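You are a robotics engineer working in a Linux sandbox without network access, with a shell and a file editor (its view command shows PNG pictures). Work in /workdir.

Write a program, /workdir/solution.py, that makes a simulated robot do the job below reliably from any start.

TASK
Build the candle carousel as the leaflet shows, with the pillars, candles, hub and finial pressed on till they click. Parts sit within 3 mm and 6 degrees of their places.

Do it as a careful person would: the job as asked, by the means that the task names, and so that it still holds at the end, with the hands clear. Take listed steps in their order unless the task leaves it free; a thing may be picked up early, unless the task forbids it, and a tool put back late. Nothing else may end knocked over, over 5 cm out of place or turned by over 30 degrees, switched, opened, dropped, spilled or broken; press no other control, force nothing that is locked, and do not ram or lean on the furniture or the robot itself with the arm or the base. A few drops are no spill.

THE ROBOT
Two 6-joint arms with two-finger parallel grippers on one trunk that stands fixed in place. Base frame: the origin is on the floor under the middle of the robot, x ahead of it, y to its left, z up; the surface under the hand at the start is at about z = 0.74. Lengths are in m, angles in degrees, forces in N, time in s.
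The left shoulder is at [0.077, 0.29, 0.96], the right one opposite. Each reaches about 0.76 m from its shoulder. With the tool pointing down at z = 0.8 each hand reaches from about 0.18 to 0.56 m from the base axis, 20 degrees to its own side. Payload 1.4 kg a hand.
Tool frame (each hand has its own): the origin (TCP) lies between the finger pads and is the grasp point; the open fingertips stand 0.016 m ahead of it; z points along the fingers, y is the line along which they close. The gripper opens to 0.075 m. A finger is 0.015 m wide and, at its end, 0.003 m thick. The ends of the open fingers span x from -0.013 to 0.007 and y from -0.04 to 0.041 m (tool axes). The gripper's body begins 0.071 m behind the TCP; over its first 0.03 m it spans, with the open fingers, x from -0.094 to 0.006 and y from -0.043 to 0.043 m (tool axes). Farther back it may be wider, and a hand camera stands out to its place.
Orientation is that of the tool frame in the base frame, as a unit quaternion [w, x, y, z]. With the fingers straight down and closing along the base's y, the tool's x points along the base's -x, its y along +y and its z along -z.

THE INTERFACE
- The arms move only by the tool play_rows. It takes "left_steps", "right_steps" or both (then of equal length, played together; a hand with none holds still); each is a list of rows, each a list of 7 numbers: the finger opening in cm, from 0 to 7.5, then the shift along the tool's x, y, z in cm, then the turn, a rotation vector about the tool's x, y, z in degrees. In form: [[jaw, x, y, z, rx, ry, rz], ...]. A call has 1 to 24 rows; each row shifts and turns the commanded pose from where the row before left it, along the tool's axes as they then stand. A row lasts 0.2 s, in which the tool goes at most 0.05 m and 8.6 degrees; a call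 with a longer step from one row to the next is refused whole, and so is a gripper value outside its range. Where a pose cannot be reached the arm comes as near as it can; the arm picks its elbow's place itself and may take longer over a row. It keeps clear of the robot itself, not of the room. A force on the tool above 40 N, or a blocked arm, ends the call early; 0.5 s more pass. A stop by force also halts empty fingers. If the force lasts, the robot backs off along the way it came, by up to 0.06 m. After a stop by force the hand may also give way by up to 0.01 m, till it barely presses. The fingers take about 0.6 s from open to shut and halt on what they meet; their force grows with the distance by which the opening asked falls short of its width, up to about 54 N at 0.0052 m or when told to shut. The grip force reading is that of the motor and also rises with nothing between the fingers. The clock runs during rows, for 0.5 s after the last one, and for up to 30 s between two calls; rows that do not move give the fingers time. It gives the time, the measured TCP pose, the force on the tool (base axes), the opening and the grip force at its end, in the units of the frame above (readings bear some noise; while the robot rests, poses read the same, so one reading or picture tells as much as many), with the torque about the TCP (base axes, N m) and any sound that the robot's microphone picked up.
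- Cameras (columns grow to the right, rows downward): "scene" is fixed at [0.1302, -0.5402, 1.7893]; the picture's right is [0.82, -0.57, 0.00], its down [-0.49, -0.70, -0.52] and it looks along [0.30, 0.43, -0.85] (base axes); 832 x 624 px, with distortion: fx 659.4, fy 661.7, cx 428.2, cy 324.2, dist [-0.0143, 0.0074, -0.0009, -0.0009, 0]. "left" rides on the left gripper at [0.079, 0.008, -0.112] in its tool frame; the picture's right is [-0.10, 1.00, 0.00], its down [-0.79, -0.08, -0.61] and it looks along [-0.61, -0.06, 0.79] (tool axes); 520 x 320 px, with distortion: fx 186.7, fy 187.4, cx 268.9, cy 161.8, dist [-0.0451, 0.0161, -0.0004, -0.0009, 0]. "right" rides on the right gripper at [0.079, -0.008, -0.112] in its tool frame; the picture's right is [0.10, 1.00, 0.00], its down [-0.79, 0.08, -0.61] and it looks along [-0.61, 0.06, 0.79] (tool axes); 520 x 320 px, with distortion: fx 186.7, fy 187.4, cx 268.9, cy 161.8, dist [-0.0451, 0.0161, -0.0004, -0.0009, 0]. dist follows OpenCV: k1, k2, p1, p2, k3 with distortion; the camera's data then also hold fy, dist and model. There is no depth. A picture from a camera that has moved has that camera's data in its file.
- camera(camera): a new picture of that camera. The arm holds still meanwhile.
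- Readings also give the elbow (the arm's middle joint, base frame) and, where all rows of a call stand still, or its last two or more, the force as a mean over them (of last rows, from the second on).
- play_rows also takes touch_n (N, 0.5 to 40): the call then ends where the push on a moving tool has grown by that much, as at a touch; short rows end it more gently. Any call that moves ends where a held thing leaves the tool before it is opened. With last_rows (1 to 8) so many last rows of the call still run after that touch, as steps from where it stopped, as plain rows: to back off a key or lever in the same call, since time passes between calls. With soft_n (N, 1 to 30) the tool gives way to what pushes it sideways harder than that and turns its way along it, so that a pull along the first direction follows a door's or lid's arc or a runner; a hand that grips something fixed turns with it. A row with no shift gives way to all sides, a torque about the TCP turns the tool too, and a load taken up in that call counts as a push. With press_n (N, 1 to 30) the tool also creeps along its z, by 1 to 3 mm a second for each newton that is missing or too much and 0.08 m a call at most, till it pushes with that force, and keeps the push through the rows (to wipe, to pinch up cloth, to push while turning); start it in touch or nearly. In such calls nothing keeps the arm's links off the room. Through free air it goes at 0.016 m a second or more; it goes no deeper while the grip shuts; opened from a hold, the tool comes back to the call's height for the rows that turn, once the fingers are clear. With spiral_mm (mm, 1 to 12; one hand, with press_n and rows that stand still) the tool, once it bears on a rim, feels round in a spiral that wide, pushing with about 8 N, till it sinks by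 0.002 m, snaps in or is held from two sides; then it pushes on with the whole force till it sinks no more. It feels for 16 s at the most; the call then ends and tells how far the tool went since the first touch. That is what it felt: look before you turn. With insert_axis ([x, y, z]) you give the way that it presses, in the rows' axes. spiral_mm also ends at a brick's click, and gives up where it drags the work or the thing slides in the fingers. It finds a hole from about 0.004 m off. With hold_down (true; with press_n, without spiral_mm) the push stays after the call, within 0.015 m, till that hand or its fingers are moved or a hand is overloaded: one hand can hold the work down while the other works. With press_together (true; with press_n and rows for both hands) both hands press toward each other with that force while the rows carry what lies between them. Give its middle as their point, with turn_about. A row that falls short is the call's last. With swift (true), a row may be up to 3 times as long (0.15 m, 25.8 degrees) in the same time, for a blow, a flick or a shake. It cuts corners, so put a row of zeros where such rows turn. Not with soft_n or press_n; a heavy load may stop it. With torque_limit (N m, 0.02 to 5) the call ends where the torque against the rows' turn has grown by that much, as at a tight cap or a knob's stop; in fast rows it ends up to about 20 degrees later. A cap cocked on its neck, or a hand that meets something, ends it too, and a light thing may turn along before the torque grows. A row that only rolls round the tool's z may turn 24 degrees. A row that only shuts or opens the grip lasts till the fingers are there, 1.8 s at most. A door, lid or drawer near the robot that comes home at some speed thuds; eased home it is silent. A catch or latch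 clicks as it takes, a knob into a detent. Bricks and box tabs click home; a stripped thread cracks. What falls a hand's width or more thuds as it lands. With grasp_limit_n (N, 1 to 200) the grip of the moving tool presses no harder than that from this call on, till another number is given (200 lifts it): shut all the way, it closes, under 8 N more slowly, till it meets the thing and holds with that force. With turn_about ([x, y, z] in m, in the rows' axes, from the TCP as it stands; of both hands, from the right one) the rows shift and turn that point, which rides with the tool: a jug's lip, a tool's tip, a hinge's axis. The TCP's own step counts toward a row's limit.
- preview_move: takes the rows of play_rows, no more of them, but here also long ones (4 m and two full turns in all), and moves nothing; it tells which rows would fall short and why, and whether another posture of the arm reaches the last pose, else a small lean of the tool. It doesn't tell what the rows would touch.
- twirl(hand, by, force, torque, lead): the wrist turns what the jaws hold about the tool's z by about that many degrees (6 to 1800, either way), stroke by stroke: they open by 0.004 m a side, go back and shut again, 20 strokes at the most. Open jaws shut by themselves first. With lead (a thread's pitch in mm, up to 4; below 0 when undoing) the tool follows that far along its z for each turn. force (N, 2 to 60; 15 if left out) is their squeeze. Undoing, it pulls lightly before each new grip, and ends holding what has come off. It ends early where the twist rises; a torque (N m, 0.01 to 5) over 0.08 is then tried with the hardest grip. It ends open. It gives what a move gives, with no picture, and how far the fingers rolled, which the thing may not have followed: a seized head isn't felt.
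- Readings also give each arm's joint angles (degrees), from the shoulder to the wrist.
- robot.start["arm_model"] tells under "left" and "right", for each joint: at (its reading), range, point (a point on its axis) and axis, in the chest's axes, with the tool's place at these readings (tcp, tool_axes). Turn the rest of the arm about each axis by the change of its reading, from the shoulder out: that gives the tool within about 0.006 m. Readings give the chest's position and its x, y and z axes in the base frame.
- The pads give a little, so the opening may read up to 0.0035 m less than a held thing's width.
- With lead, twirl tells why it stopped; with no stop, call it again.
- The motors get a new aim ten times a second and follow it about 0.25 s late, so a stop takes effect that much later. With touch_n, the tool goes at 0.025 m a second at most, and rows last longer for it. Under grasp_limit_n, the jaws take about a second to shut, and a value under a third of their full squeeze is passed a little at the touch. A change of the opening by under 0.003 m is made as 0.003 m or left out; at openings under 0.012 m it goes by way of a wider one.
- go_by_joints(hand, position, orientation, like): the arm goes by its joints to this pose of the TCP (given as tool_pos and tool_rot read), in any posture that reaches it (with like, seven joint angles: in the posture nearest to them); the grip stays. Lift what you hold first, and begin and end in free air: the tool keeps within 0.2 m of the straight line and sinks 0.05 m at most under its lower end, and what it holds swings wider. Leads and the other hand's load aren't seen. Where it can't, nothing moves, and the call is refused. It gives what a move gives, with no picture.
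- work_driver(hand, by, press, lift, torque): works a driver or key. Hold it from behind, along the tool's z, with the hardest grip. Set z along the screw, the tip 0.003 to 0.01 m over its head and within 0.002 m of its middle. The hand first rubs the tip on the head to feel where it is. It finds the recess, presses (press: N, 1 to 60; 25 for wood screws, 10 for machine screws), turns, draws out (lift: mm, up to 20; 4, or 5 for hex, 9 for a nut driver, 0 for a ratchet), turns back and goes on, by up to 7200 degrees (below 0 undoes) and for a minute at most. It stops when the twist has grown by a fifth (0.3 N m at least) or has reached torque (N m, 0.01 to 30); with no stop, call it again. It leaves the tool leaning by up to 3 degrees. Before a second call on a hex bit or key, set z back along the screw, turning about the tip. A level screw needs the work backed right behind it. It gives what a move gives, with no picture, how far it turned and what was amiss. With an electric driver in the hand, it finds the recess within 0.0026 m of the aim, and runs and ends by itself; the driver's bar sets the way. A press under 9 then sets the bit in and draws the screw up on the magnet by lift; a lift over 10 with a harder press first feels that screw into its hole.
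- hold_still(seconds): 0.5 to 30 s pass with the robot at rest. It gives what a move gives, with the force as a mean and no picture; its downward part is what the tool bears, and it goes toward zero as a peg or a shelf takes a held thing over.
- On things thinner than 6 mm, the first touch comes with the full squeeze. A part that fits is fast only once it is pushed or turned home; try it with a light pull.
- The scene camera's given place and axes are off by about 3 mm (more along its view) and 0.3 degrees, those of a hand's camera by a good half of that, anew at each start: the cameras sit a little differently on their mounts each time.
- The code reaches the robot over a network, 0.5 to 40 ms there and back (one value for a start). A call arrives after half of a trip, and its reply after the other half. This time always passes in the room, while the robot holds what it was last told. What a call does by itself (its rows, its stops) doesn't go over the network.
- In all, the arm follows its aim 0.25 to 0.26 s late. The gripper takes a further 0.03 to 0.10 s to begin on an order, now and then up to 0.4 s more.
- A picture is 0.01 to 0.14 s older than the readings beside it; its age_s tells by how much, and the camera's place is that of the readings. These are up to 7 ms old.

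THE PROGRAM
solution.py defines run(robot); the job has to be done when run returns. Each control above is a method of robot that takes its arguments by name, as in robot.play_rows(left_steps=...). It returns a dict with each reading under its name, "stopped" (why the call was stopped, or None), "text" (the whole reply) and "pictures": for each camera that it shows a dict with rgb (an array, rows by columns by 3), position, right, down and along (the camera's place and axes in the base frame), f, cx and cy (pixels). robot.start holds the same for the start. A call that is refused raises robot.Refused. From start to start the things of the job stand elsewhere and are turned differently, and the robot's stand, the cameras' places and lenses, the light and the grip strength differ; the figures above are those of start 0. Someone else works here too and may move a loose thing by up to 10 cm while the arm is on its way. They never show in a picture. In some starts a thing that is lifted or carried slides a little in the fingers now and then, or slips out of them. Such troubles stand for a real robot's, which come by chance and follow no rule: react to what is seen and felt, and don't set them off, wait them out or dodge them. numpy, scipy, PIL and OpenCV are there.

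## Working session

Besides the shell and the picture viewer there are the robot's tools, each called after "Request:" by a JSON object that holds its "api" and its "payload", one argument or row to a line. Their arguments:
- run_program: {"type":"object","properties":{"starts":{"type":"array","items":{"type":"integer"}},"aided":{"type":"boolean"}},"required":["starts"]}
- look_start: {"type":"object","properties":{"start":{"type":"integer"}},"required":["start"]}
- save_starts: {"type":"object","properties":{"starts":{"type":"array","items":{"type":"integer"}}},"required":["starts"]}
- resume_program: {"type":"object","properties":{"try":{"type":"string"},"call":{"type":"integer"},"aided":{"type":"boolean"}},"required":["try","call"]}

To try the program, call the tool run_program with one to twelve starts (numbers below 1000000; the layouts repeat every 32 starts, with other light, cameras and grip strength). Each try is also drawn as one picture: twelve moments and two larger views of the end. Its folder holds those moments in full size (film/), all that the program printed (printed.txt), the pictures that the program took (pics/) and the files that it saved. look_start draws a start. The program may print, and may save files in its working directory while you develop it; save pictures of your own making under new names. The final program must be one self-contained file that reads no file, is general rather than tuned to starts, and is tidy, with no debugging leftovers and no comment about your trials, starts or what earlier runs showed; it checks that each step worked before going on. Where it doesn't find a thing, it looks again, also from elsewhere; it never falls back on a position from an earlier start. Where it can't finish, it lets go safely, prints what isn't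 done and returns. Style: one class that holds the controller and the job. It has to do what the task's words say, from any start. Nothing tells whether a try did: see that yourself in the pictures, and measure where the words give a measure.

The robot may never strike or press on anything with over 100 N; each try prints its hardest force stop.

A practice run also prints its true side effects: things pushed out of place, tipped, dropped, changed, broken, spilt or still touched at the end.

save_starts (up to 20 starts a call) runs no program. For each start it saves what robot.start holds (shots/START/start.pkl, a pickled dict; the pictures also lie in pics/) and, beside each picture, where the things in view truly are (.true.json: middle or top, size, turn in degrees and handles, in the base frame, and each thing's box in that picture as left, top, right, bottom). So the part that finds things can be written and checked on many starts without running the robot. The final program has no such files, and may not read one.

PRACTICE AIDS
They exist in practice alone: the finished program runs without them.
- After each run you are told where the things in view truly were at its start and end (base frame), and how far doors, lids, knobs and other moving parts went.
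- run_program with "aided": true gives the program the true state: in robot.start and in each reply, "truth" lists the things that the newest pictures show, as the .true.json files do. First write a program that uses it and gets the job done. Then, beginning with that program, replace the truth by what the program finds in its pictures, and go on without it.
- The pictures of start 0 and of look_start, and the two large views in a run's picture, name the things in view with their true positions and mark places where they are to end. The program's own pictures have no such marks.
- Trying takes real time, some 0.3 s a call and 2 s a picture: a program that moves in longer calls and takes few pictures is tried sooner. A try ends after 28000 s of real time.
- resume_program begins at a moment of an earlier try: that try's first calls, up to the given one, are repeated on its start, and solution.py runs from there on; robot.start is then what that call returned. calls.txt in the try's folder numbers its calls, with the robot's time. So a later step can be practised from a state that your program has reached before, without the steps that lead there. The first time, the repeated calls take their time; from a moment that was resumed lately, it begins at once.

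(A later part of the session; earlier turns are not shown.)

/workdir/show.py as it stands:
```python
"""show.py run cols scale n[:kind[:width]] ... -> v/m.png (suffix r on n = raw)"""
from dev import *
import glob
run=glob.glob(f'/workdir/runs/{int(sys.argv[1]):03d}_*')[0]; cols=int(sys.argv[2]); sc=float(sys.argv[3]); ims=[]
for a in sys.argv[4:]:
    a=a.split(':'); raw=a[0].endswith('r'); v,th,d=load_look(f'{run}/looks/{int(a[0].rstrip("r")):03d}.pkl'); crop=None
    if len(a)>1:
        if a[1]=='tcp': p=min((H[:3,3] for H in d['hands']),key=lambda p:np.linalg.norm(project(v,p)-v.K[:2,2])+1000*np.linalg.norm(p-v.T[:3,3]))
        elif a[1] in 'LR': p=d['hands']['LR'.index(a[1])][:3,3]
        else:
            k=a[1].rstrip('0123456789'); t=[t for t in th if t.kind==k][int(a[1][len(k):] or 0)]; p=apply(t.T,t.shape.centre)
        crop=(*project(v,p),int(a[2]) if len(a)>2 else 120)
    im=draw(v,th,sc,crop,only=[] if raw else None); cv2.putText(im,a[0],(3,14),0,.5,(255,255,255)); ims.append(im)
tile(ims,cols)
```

View /workdir/runs/039_start0/film.png

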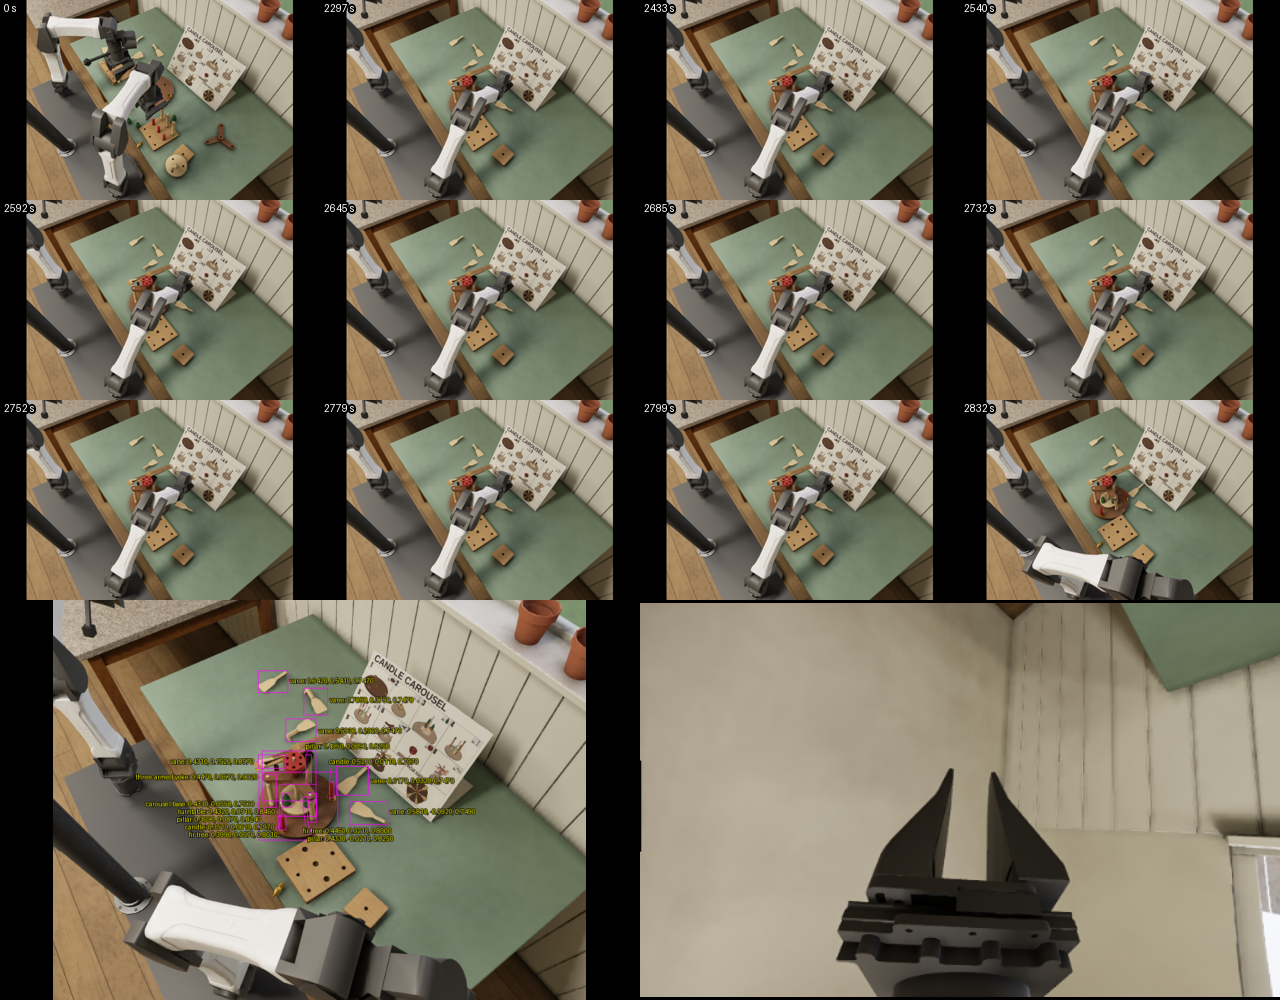

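```bash
cd /workdir && cat > lg.sh <<'E'
#!/bin/bash
# lg.sh RUN pattern [from] [count] [width]
f=$(ls -d /workdir/runs/$(printf %03d $1)_*)/log.txt
grep -n -E "$2" $f | sed 's/  */ /g; s/\[ /[/g' | tail -n +${3:-1} | head -${4:-60} | cut -c1-${5:-170}
E
chmod +x lg.sh; ./lg.sh 39 'MOVE|TROUB|POKE|DRAG|REPR|RELEASED|HELD|SLID|heard|SEARCH' 1 90 150
```

```text
45:[60] MOVE turntable left cost 0.6 from [349.6 -342.3 740.3] to base [502.5 92.7 745.5] grip [0. 0. 100.] [0.9 0. -0.3] 
61:[97] RELEASED turntable 0.87/344 [0.1 -0. -1.6] tilt 0.1
68:[97] MOVE tree right cost 1.8 from [484.8 -129.5 739.6] to turntable [484.2 64.4 767.6] grip [0. 0. 37.] [0.8 0. -0.6] 
86:[150] RELEASED tree 0.81/77 [-0. -0. 1.2] tilt 0.2
92:[150] MOVE tree left cost 0.8 from [271.8 -4.2 740.2] to turntable [486.6 122.8 768.1] grip [0. 0. 37.] [0.8 0. -0.6] 
107:[195] RELEASED tree 0.85/82 [0.1 -0. 1.2] tilt 0.5
113:[195] POKE tree 45 cost 0.6
124:[213] MOVE tree left cost 1.2 from [299.3 -54.8 739.9] to turntable [531.7 110.6 767.3] grip [0. 0. 37.] [-0.2 0. -1. ] 
141:[256] RELEASED tree 0.56/77 [0.1 0.1 0.6] tilt 0.8
147:[256] MOVE pillar right cost 0.7 from [424.3 -200.9 749.3] to base [576.3 90. 746.5] grip [0. 0. 85.] [0.9 0. -0.5] 
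162:[307] play r 17 {'pressing': True} at [575.4 89.5 831. ] w 15.7 heard: snap
165:[310] RELEASED pillar 0.83/211 [0.1 -0. -0.8] tilt 0.1
176:[310] MOVE pillar left cost 0.5 from [427.5 -96.9 749. ] to base [468.7 157.3 747.6] grip [0. 0. 85.] [0.8 0. -0.6] 
192:[367] play l 21 {'pressing': True} at [468.6 156.2 830.3] w 15.7 heard: snap
195:[369] RELEASED pillar 0.74/216 [-0. -0. -1.2] tilt 0.0
203:[369] MOVE pillar left cost 0.5 from [424.9 -147.7 749.2] to base [464.5 31. 747.7] grip [0. 0. 85.] [0.9 0. -0.5] 
218:[404] play l 17 {'pressing': True} at [465.4 32. 832.2] w 15.7 heard: snap
221:[406] RELEASED pillar 0.79/214 [0. -0. -1.] tilt 0.0
228:[406] MOVE candle left cost 0.7 from [368.4 -197.5 746.3] to base [556.2 176.2 758.3] grip [0. 0. 45.] [0.6 0. -0.8] 
245:[450] play l 21 {'pressing': True} at [553.9 177.1 804.1] w 12.6 heard: snap
248:[452] RELEASED candle 0.75/65 [-0. -0. -0.1] tilt 0.1
253:[452] MOVE candle right cost 0.6 from [368.2 -92.4 745.9] to base [549.6 5.7 759. ] grip [0. 0. 45.] [0.8 0. -0.6] 
271:[508] play r 21 {'pressing': True} at [546.6 5.4 804.4] w 12.6 heard: snap
274:[510] RELEASED candle 0.84/68 [0. -0. 1.3] tilt 0.1
284:[510] MOVE candle left cost 0.6 from [367.8 -144.7 746.1] to base [405.7 96.6 759.6] grip [0. 0. 45.] [0.6 0. -0.8] 
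302:[564] play l 21 {'pressing': True} at [402.9 99.8 802.8] w 12.8 heard: snap
305:[566] RELEASED candle 0.76/65 [-0. -0. -0.3] tilt 0.1
311:[566] MOVE yoke right cost 4.4 from [618.5 -359.7 739.8] to base [504.9 93. 888. ] grip [0. 0. 19.] [0.7 0.2 -0.6] 
326:[605] play r 1 at [500.1 88.3 912. ] w 26.8 heard: pop, pop, pop
330:[626] RELEASED yoke 0.72/361 [0.2 0.2 -0.9] tilt 0.2
334:[626] REPRESS pillar inf 3 6
335:[626] REPRESS pillar 2.98161500589464 3 6
342:[645] play l 12 {'pressing': True} at [471.2 158.6 834.7] w 15.7 heard: snap
345:[647] RELEASED pillar 0.75/67 [0. 0. -1.] tilt 0.0
346:[647] REPRESS pillar 2.7783076322671145 4 6
354:[671] play l 17 {'pressing': True} at [462.6 26.5 834.8] w 15.7 heard: snap
357:[673] RELEASED pillar 0.89/57 [-0. 0. -0.9] tilt 0.0
358:[673] REPRESS candle 0.6285639555390649 5 6
376:[720] RELEASED candle 0.91/63 [0. -0.1 0.8] tilt 0.1
378:[720] REPRESS candle 0.5817908842756558 5 6
410:[770] RELEASED candle 0.72/66 [-0. -0. -0.2] tilt 0.0
412:[770] REPRESS candle 0.7221411256295639 5 6
443:[813] RELEASED candle 0.78/70 [-0. -0. 0.1] tilt 0.0
447:[813] REPRESS pillar inf 5 6
448:[813] REPRESS pillar 2.8118664021187136 5 6
479:[858] RELEASED pillar 0.80/66 [0. 0. -0.9] tilt 0.0
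480:[858] REPRESS pillar 2.658130297024904 5 6
505:[903] RELEASED pillar 0.84/55 [-0. -0. -0.7] tilt 0.0
506:[903] REPRESS candle 0.6305295020522667 5 6
538:[953] RELEASED candle 0.90/64 [0. -0. 1.] tilt 0.1
540:[953] REPRESS candle 0.5818199724245539 5 6
570:[1003] RELEASED candle 0.76/67 [-0. -0. -0.1] tilt 0.0
572:[1003] REPRESS candle 0.726144894988374 5 6
601:[1045] RELEASED candle 0.81/70 [-0. -0. 0.9] tilt 0.1
605:[1045] REPRESS pillar inf 5 6
606:[1045] REPRESS pillar 2.7927499847633785 5 6
616:[1059] play l 1 at [470. 156.9 834.4] w 15.7 heard: pop | stops so far: 2
623:[1071] play l 21 {'pressing': True} at [469.8 157.2 834.1] w 15.7 heard: snap | stops so far: 2
628:[1073] RELEASED pillar 0.82/72 [-0. 0. -1.] tilt 0.0
629:[1073] REPRESS pillar 2.7051657974569725 5 6
639:[1090] play l 1 at [461.6 25.4 835.5] w 15.7 heard: pop | stops so far: 2
642:[1093] play l 12 {'pressing': True} at [461.5 25.9 835.5] w 15.5 heard: snap | stops so far: 2
647:[1096] RELEASED pillar 0.89/53 [0. -0. -0.9] tilt 0.0
648:[1096] REPRESS candle 0.6279005047907229 5 6
682:[1147] RELEASED candle 0.94/63 [0. -0.1 0.8] tilt 0.1
684:[1147] REPRESS candle 0.5817977243136397 5 6
716:[1196] RELEASED candle 0.70/65 [-0. -0. -0.3] tilt 0.1
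718:[1196] REPRESS candle 0.7298411264206562 5 6
750:[1240] RELEASED candle 0.81/68 [-0. -0. 0.1] tilt 0.0
755:[1240] REPRESS pillar inf 5 6
756:[1240] REPRESS pillar 2.7743128058826345 5 6
775:[1270] play l 23 {'pressing': True} at [468.7 157.4 835.6] w 15.7 heard: pop | stops so far: 3
777:[1275] play l 23 {'pressing': True} at [469.4 158.6 835. ] w 15.7 heard: snap | stops so far: 3
784:[1283] RELEASED pillar 0.78/66 [0.1 -0. -0.9] tilt 0.0
785:[1283] REPRESS pillar 2.6605571997012634 5 6
793:[1298] play l 1 at [460.6 25.5 834.2] w 15.5 heard: pop | stops so far: 3
796:[1301] play l 12 {'pressing': True} at [460.5 25.6 834.4] w 15.5 heard: snap | stops so far: 3
801:[1304] RELEASED pillar 0.84/57 [-0. 0. -0.8] tilt 0.0
802:[1304] REPRESS candle 0.6268403000975324 5 6
833:[1352] RELEASED candle 0.91/64 [0. -0.1 0.7] tilt 0.1
835:[1352] REPRESS candle 0.5818221809253179 5 6
868:[1402] RELEASED candle 0.76/66 [-0. -0. -0.] tilt 0.0
871:[1402] REPRESS candle 0.6657924466115112 5 6
902:[1443] RELEASED candle 0.79/68 [-0. -0. -0.3] tilt 0.0
908:[1443] MOVE hub left cost 0.6 from [298.8 82.9 739.9] to turntable [503.2 91. 930.4] grip [0. 0. 20.] [0.6 0. -0.8] 
909:[1451] play l 19 at [288.6 115.1 794.7] w 69.8 heard: pop | stops so far: 4
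924:[1459] SLID? 0.58 [4.7 -0.1 -1.3] [0. 14.8 -0.2]
949:[1491] play l 23 {'pressing': True} at [498.8 93.6 954.2] w 54.7 heard: snap | stops so far: 4
955:[1493] RELEASED hub 0.84/171 [-0. -0. 0.3] tilt 0.0
960:[1493] MOVE vane left cost 1.9 from [485.8 381.3 763.6] to hub [520.6 82.3 959.7] grip [21. 0. 5.4] [0.6 0. -0.8] 
```

```bash
cd /workdir && f=runs/039_start0/log.txt; sed -n '311,331p;908,1010p' $f | sed 's/  */ /g; s/\[ /[/g' | cut -c1-260 | grep -v CHECKP
```

```text
[566] MOVE yoke right cost 4.4 from [618.5 -359.7 739.8] to base [504.9 93. 888. ] grip [0. 0. 19.] [0.7 0.2 -0.6] 
[577] LOOK 85 right moved [-1. -1.3 0.8 -0.1 0. -0.1] 0.24s 
[577] confirm yoke 0.92/366 True [0.1 0. -0.1] [0. 0. -0.]
[579] LOOK 86 right moved [-0.2 1.9 0.1 0. -0. 0.2] 0.22s 
[579] near 0.84/371
[583] shut 26.8 27.4 [1. -0.8 1. ]
[585] LOOK 87 right moved [-0.1 0.2 -0.3 -0. 0. 0.1] 0.15s yoke 0.83/372
[585] load 0.83/372
[589] LOOK 88 right moved [0.6 -0.4 -0.2 -0. -0.2 -0.1] 0.41s yoke 0.78/351
[589] load 0.78/351
[591] LOOK 89 right moved [0. -0.2 -0.1 -0. -0.1 -0. ] 0.46s yoke 0.80/348
[591] load 0.80/348
[597] down 9 -0.5,-2.6,2.8/0 -0.3,-0.2,0.6/0 -0.6,-0.3,-4.1/0 0.3,0.0,-7.6/0 -0.4,-0.3,-13.0/0
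[599] LOOK 90 right moved [-0.7 1. 0.6 0. -0.1 0.2] 0.60s yoke 0.75/343 pill 0.47/35 pill 0.40/83
[599] load 0.75/343
[605] play r 1 at [500.1 88.3 912. ] w 26.8 heard: pop, pop, pop
[622] down 27 -0.1,0.5,1.1/0 -0.2,0.0,-1.1/0 0.5,0.3,-5.1/0 0.5,0.4,-9.3/0 0.9,0.8,-9.9/0 1.0,0.7,-9.9/0 1.0,1.2,-10.4/1 2.0,1.1,-11.0/2 2.6,1.6,-10.3/1 2.6,1.9,-11.0/2 3.9,2.4,-10.9/1 3.9,1.9,-10.8/2 3.3,1.8,-11.4/3 3.1,2.8,-10.2/2 3.9,1.8,-11.1/3 4.3,2.1,-9.
[622] home [3.5 0.9 -1.6] [0.2 -0.4 -0. ]
[626] LOOK 91 right moved [-0.5 0.7 -0.3 -0.1 0. 0. ] 0.65s 
[626] RELEASED yoke 0.72/361 [0.2 0.2 -0.9] tilt 0.2

[1443] MOVE hub left cost 0.6 from [298.8 82.9 739.9] to turntable [503.2 91. 930.4] grip [0. 0. 20.] [0.6 0. -0.8] 
[1451] play l 19 at [288.6 115.1 794.7] w 69.8 heard: pop | stops so far: 4
[1451] LOOK 153 left moved [0.5 0.5 0. 0.1 -0. 0.2] 0.55s 
[1451] confirm hub 0.71/167 True [-0.1 0. -0. ] [-0.1 -0. -0. ]
[1453] play l 6 at [293.7 90.5 762. ] w 69.8 stops so far: 4
[1453] LOOK 154 left moved [-0.1 0.5 -0.2 0. -0. 0.1] 0.48s leaf 0.13/40 hub 0.39/181
[1453] near 0.39/181
[1454] play l 1 at [298.2 88.2 763.4] w 69.8 stops so far: 4
[1455] play l 1 at [298.5 88.4 763.5] w 69.8 stops so far: 4
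[1456] play l 1 at [295.8 89.4 762.5] w 69.8 stops so far: 4
[1456] play l 1 at [296.2 88.9 763.4] w 69.8 stops so far: 4
[1458] play l 1 at [297.1 88.6 763.7] w 54.7 stops so far: 4
[1458] shut 54.7 56.0 [0.1 -0.3 -0.2]
[1459] play l 5 at [293.5 91.5 796.6] w 54.7 stops so far: 4
[1459] LOOK 155 left moved [-0.1 -0.5 -0.1 0. -0. 0. ] 0.49s hub 0.45/151
[1459] load 0.45/151
[1459] SLID? 0.58 [4.7 -0.1 -1.3] [0. 14.8 -0.2]
[1464] play l 13 at [496.4 93.3 988.5] w 54.7 stops so far: 4
[1464] LOOK 156 left moved [-0.4 -0.6 1.6 0. 0.1 -0.2] 0.49s tree 0.52/16 hub 0.90/149
[1464] load 0.90/149
[1466] play l 3 at [497.9 93.3 973.9] w 54.7 stops so far: 4
[1466] LOOK 157 left moved [-0.3 0.1 0.1 -0. 0. 0. ] 0.39s hub 0.84/157
[1466] load 0.84/157
[1467] play l 1 at [498.6 93.7 969.1] w 54.7 stops so far: 4
[1468] play l 1 at [498.6 94.4 964. ] w 54.7 stops so far: 4
[1468] play l 1 at [498.8 94.5 960.4] w 54.7 stops so far: 4
[1469] play l 1 at [498.7 94.5 956. ] w 54.7 stops so far: 4
[1470] play l 1 at [501. 94.3 955.4] w 54.7 stops so far: 4
[1471] play l 2 at [501.6 93.1 955.3] w 54.7 stops so far: 4
[1472] play l 2 at [500.5 93.4 954.6] w 54.7 stops so far: 4
[1472] play l 1 at [500.8 92.2 955.2] w 54.7 stops so far: 4
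[1473] play l 1 at [500.9 93.3 954.9] w 54.7 stops so far: 4
[1474] play l 2 at [500.1 93.9 954.5] w 54.7 stops so far: 4
[1474] down 11 -0.2,0.9,-1.5/0 0.1,0.9,-5.1/0 0.1,0.9,-9.4/0 2.6,0.6,-10.0/0 3.3,-0.8,-10.0/1 2.0,-0.5,-10.8/2 2.4,-1.6,-10.2/1 2.5,-0.5,-10.5/2 1.6,0.1,-11.0/3
[1474] home [1.6 0.2 1. ] [-0.4 -0.1 -0. ]
[1477] play l 12 {'pressing': True} at [500.2 92.5 955.4] w 54.7 stops so far: 4
[1477] push 8 [0.1 -1.2 0.9] -1
[1481] play l 17 {'pressing': True} at [500.7 92.7 955.1] w 54.7 stops so far: 4
[1481] push 12 [0.6 -1. 0.6] -1
[1486] play l 21 {'pressing': True} at [500.2 94. 955.5] w 54.7 stops so far: 4
[1486] push 16 [0.1 0.3 1. ] -1
[1491] play l 23 {'pressing': True} at [498.8 93.6 954.2] w 54.7 heard: snap | stops so far: 4
[1491] push 20 [-1.3 -0.1 -0.3] 0
[1492] play l 1 at [497.8 93.9 952.3] w 68.8 stops so far: 4
[1493] play l 4 at [476.2 104.1 979.3] w 68.8 stops so far: 4
[1493] spin hub 0 [-37 -34 -32 -30 -27 -22 -21 -16 -11 -5 0 -4 -7 -9 -15 -19 -23 -31 -32 -35 -37]
[1493] LOOK 158 left moved [-0.1 -0.1 -0.2 0.1 0. -0. ] 0.54s turn 0.53/62
[1493] RELEASED hub 0.84/171 [-0. -0. 0.3] tilt 0.0

[1493] STEP vane
[1493] LOOK 159 scene moved [0. -0.1 -0. 0. 0. 0. ] 0.60s 
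[1493] MOVE vane left cost 1.9 from [485.8 381.3 763.6] to hub [520.6 82.3 959.7] grip [21. 0. 5.4] [0.6 0. -0.8] 
[1498] play l 15 at [475.3 383.7 806.2] w 23.6 stops so far: 4
[1498] LOOK 160 left moved [0.2 0.4 -0.1 -0.1 0.1 0. ] 0.63s leaf 0.54/301
[1498] DOUBT leaflet 0.54/301 0.10 0.13 [687.4 -12.4 743.2]
[1498] confirm vane 0.78/54 True [0.3 0.2 0.1] [-0. -0. -0.]
[1501] play l 5 at [499.1 382.3 775.1] w 23.6 stops so far: 4
[1501] LOOK 161 left moved [0. 1.5 -0.1 -0. -0.1 0.2] 0.59s vane 0.40/40 leaf 0.54/289
[1501] near 0.40/40
[1502] play l 1 at [500.2 381.7 774. ] w 23.6 stops so far: 4
[1503] play l 1 at [500.6 381.5 773.9] w 9.0 stops so far: 4
[1503] shut 9.0 9.8 [0.6 -0. -0.5]
[1505] play l 6 at [490.4 379.5 796.1] w 9.0 stops so far: 4
[1505] LOOK 162 left moved [-0.6 -0.7 -1.3 0. 0.3 -0.1] 0.76s vane 0.06/18 vane 0.44/37 tray 0.03/276
[1505] load 0.44/37
[1505] SLID? 0.23 [5.8 1. -17. ] [1.2 31.5 -3.4]
[1510] play l 15 at [543.2 106.3 991.8] w 9.4 heard: pop | stops so far: 4
[1510] LOOK 163 left moved [0.7 0.6 -0.3 0.2 -0.2 0.3] 0.28s yoke 0.02/224 pill 0.00/39 hub 0.02/295 leaf 0.01/135 vane 0.30/30
[1510] load 0.30/30
[1510] SLID? 0.00 
[1511] play l 3 at [547.3 104. 986.1] w 9.2 stops so far: 4
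[1511] LOOK 164 left moved [0.2 -0. 0.1 -0.1 0. 0. ] 0.37s yoke 0.03/199 pill 0.00/31 hub 0.02/303 leaf 0.00/120 vane 0.30/32
[1511] load 0.30/32
[1511] SLID? 0.00 
[1514] play l 7 at [522.2 49.8 996.7] w 9.2 stops so far: 4
[1515] play l 3 at [519. 61. 994.9] w 9.2 stops so far: 4
[1516] play l 2 at [524.8 68.7 990.1] w 9.2 stops so far: 4
[1517] play l 2 at [530.7 75. 986. ] w 9.2 stops so far: 4
[1518] play l 1 at [533.1 74.2 984.5] w 9.2 stops so far: 4
[1518] play l 1 at [534. 73.9 984.4] w 9.2 stops so far: 4
[1519] play l 1 at [532.9 75.1 980.5] w 9.2 stops so far: 4
[1520] play l 1 at [534.3 75.8 977.5] w 9.2 stops so far: 4
[1521] play l 1 at [535.2 76.6 975.5] w 9.2 stops so far: 4
[1521] play l 1 at [535.4 76.4 974.3] w 9.2 stops so far: 4
[1522] play l 1 at [535.5 76.3 974.2] w 9.2 stops so far: 4
[1523] play l 1 at [536.2 78.1 971.7] w 9.2 stops so far: 4
[1524] play l 1 at [537. 78.8 970.8] w 9.2 stops so far: 4
[1524] play l 1 at [537.2 79.2 970.7] w 9.2 stops so far: 4
[1525] play l 1 at [537.7 80. 969.3] w 9.2 stops so far: 4
[1526] play l 1 at [538. 80.3 968.8] w 9.2 stops so far: 4
[1527] play l 2 at [537.3 82.4 965.1] w 9.2 stops so far: 4
[1527] down 18 -0.6,0.4,2.4/0 0.4,0.1,2.2/0 -0.9,1.4,-1.5/1 0.7,2.1,-4.6/1 1.6,2.9,-6.7/0 1.8,2.7,-7.9/0 1.9,2.6,-8.0/0 2.7,4.5,-10.5/1 3.7,5.3,-11.4/1 3.9,5.7,-11.6/0 4.4,6.5,-12.9/1 4.7,6.8,-13.5/1 3.8,9.1,-16.9/2
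[1527] home [3.9 8. -5. ] [5.3 0.2 0.9]
[1528] play l 3 at [540.5 101.4 952.9] w 9.2 stops so far: 4
[1529] play l 1 at [535.3 78.1 956.4] w 23.2 stops so far: 4
[1530] play l 3 at [512.5 80. 987.7] w 23.2 stops so far: 4
[1530] LOOK 165 left moved [0.3 0.7 0. 0.1 -0.1 0.2] 0.43s rack 0.06/47 yoke 0.07/267 base 0.00/26 bloc 0.50/90 hub 0.07/206 leaf 0.45/165 vane 0.18/22
[1530] RELEASED vane 0.18/22 [0.1 0. -17.3] tilt 0.1
[1530] DOUBT leaflet 0.45/165 0.22 0.36 [687.3 -12.6 743.3]
[1530] DOUBT base 0.00/26 0.00 0.01 [503.1 90.3 740.4]
[1530] DOUBT rack 0.06/47 0.00 0.02 [366.2 -144.9 740. ]
[1530] DOUBT block 0.50/90 0.23 0.52 [399.6 -321.1 740.4]
```

```bash
cd /workdir && python3 show.py 39 3 3 154:tcp:200 155:tcp:200 156:tcp:200 160:tcp:200 161:tcp:200 162:tcp:200
```

```text
(no output)
```

View /workdir/v/m.png

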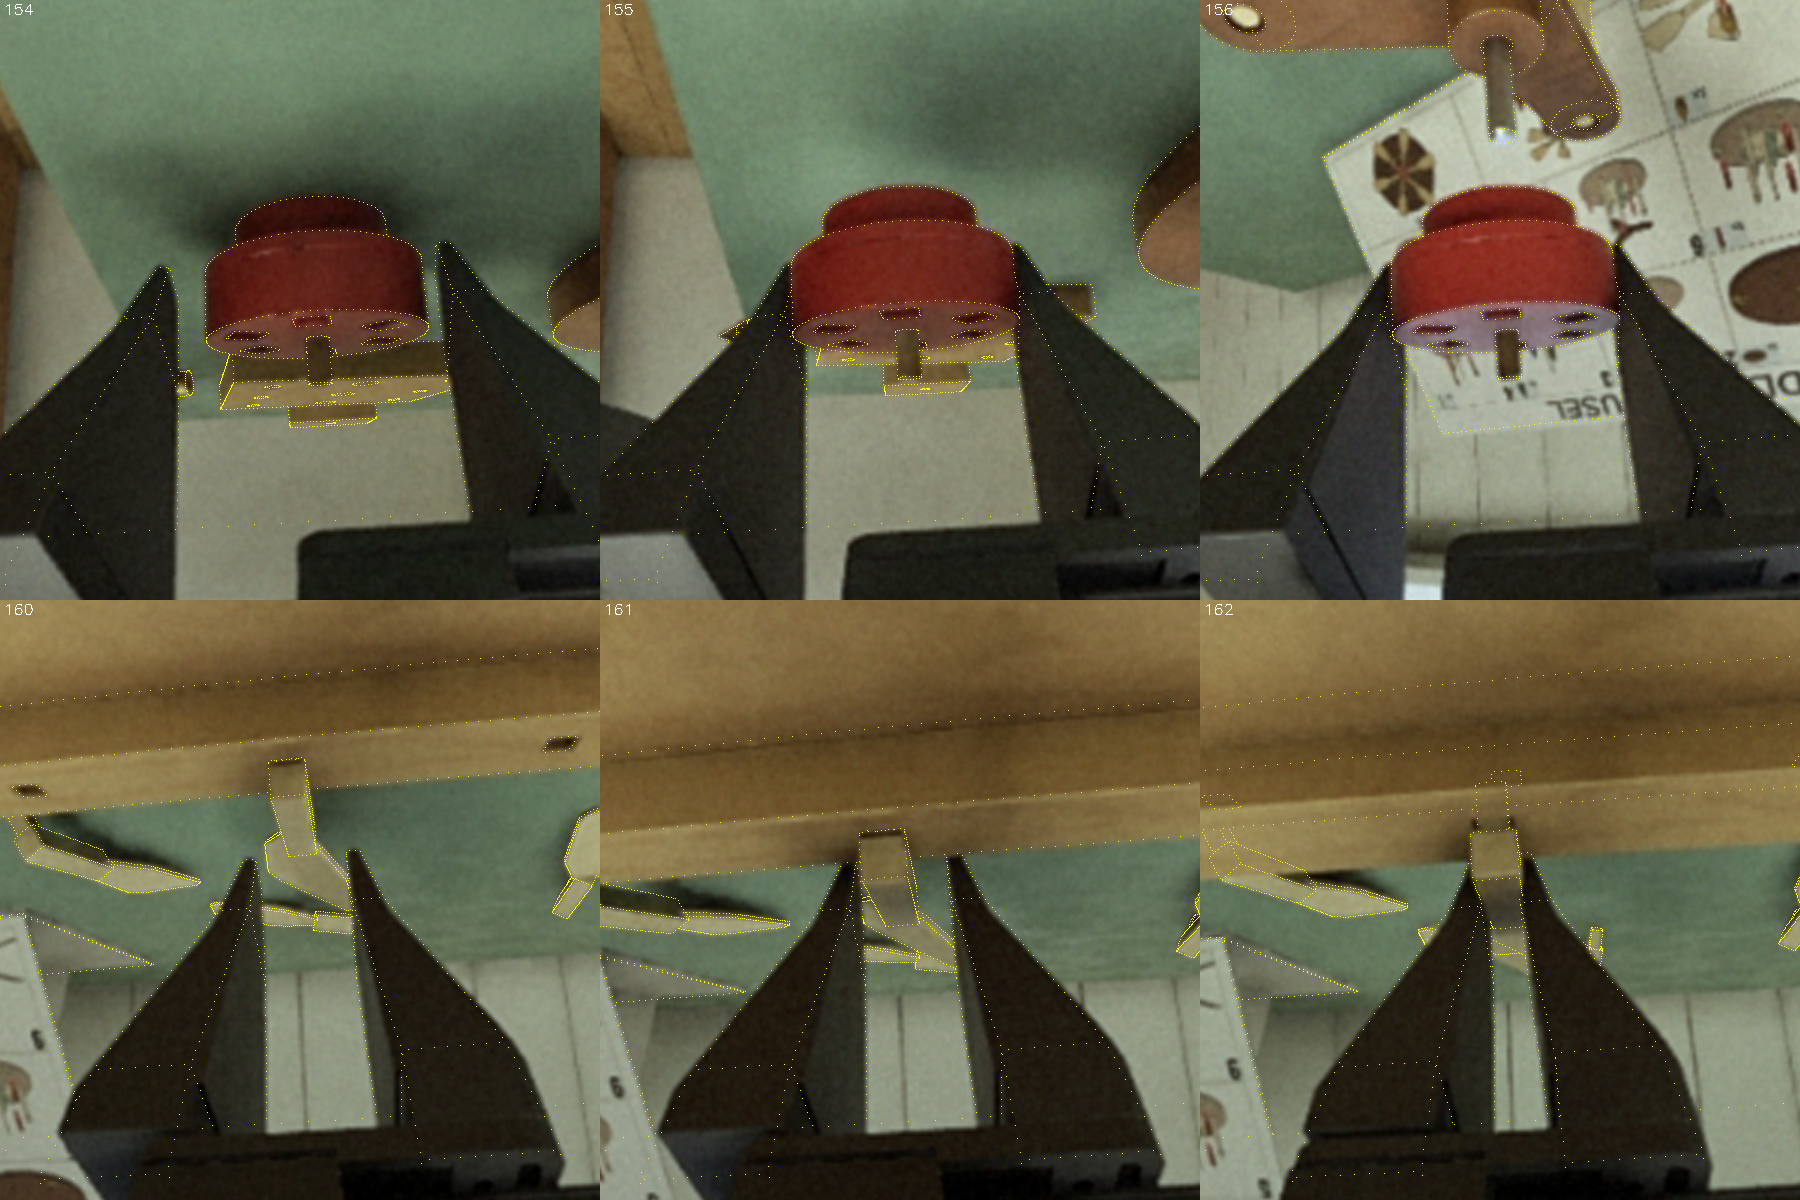

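```bash
cd /workdir; ls; wc -l src/*
```

```text
__pycache__
build.py
calib0.pkl
calib1.pkl
collect.py
colours.py
data
dev.py
devshapes.py
exp.py
explib.py
job.py
kin.py
lg.sh
mkworld.py
mock.py
mont.py
old
params.json
pics
play.pkl
probe.pkl
probe2.pkl
prof.py
rect.py
runs
shapefit.py
shots
show.py
solution.py
src
start0
t3.py
t4.py
t5.py
t6.py
t7.py
t8.py
t9.py
t_det.py
t_k.py
t_mock.py
t_plan.py
t_rep.py
t_view.py
topview.py
v
world0.pkl
      0 src/__pycache__
     91 src/a2_kinematics.py
    108 src/a_geometry.py
     53 src/b2_parts.py
    158 src/b_shapes.py
    117 src/c_camera.py
    188 src/d2_detect.py
    148 src/d_fit.py
    123 src/e2_grips.py
    137 src/e_body.py
    310 src/f_control.py
    162 src/g_find.py
    181 src/h_plan.py
    314 src/i_job.py
   2090 total
```

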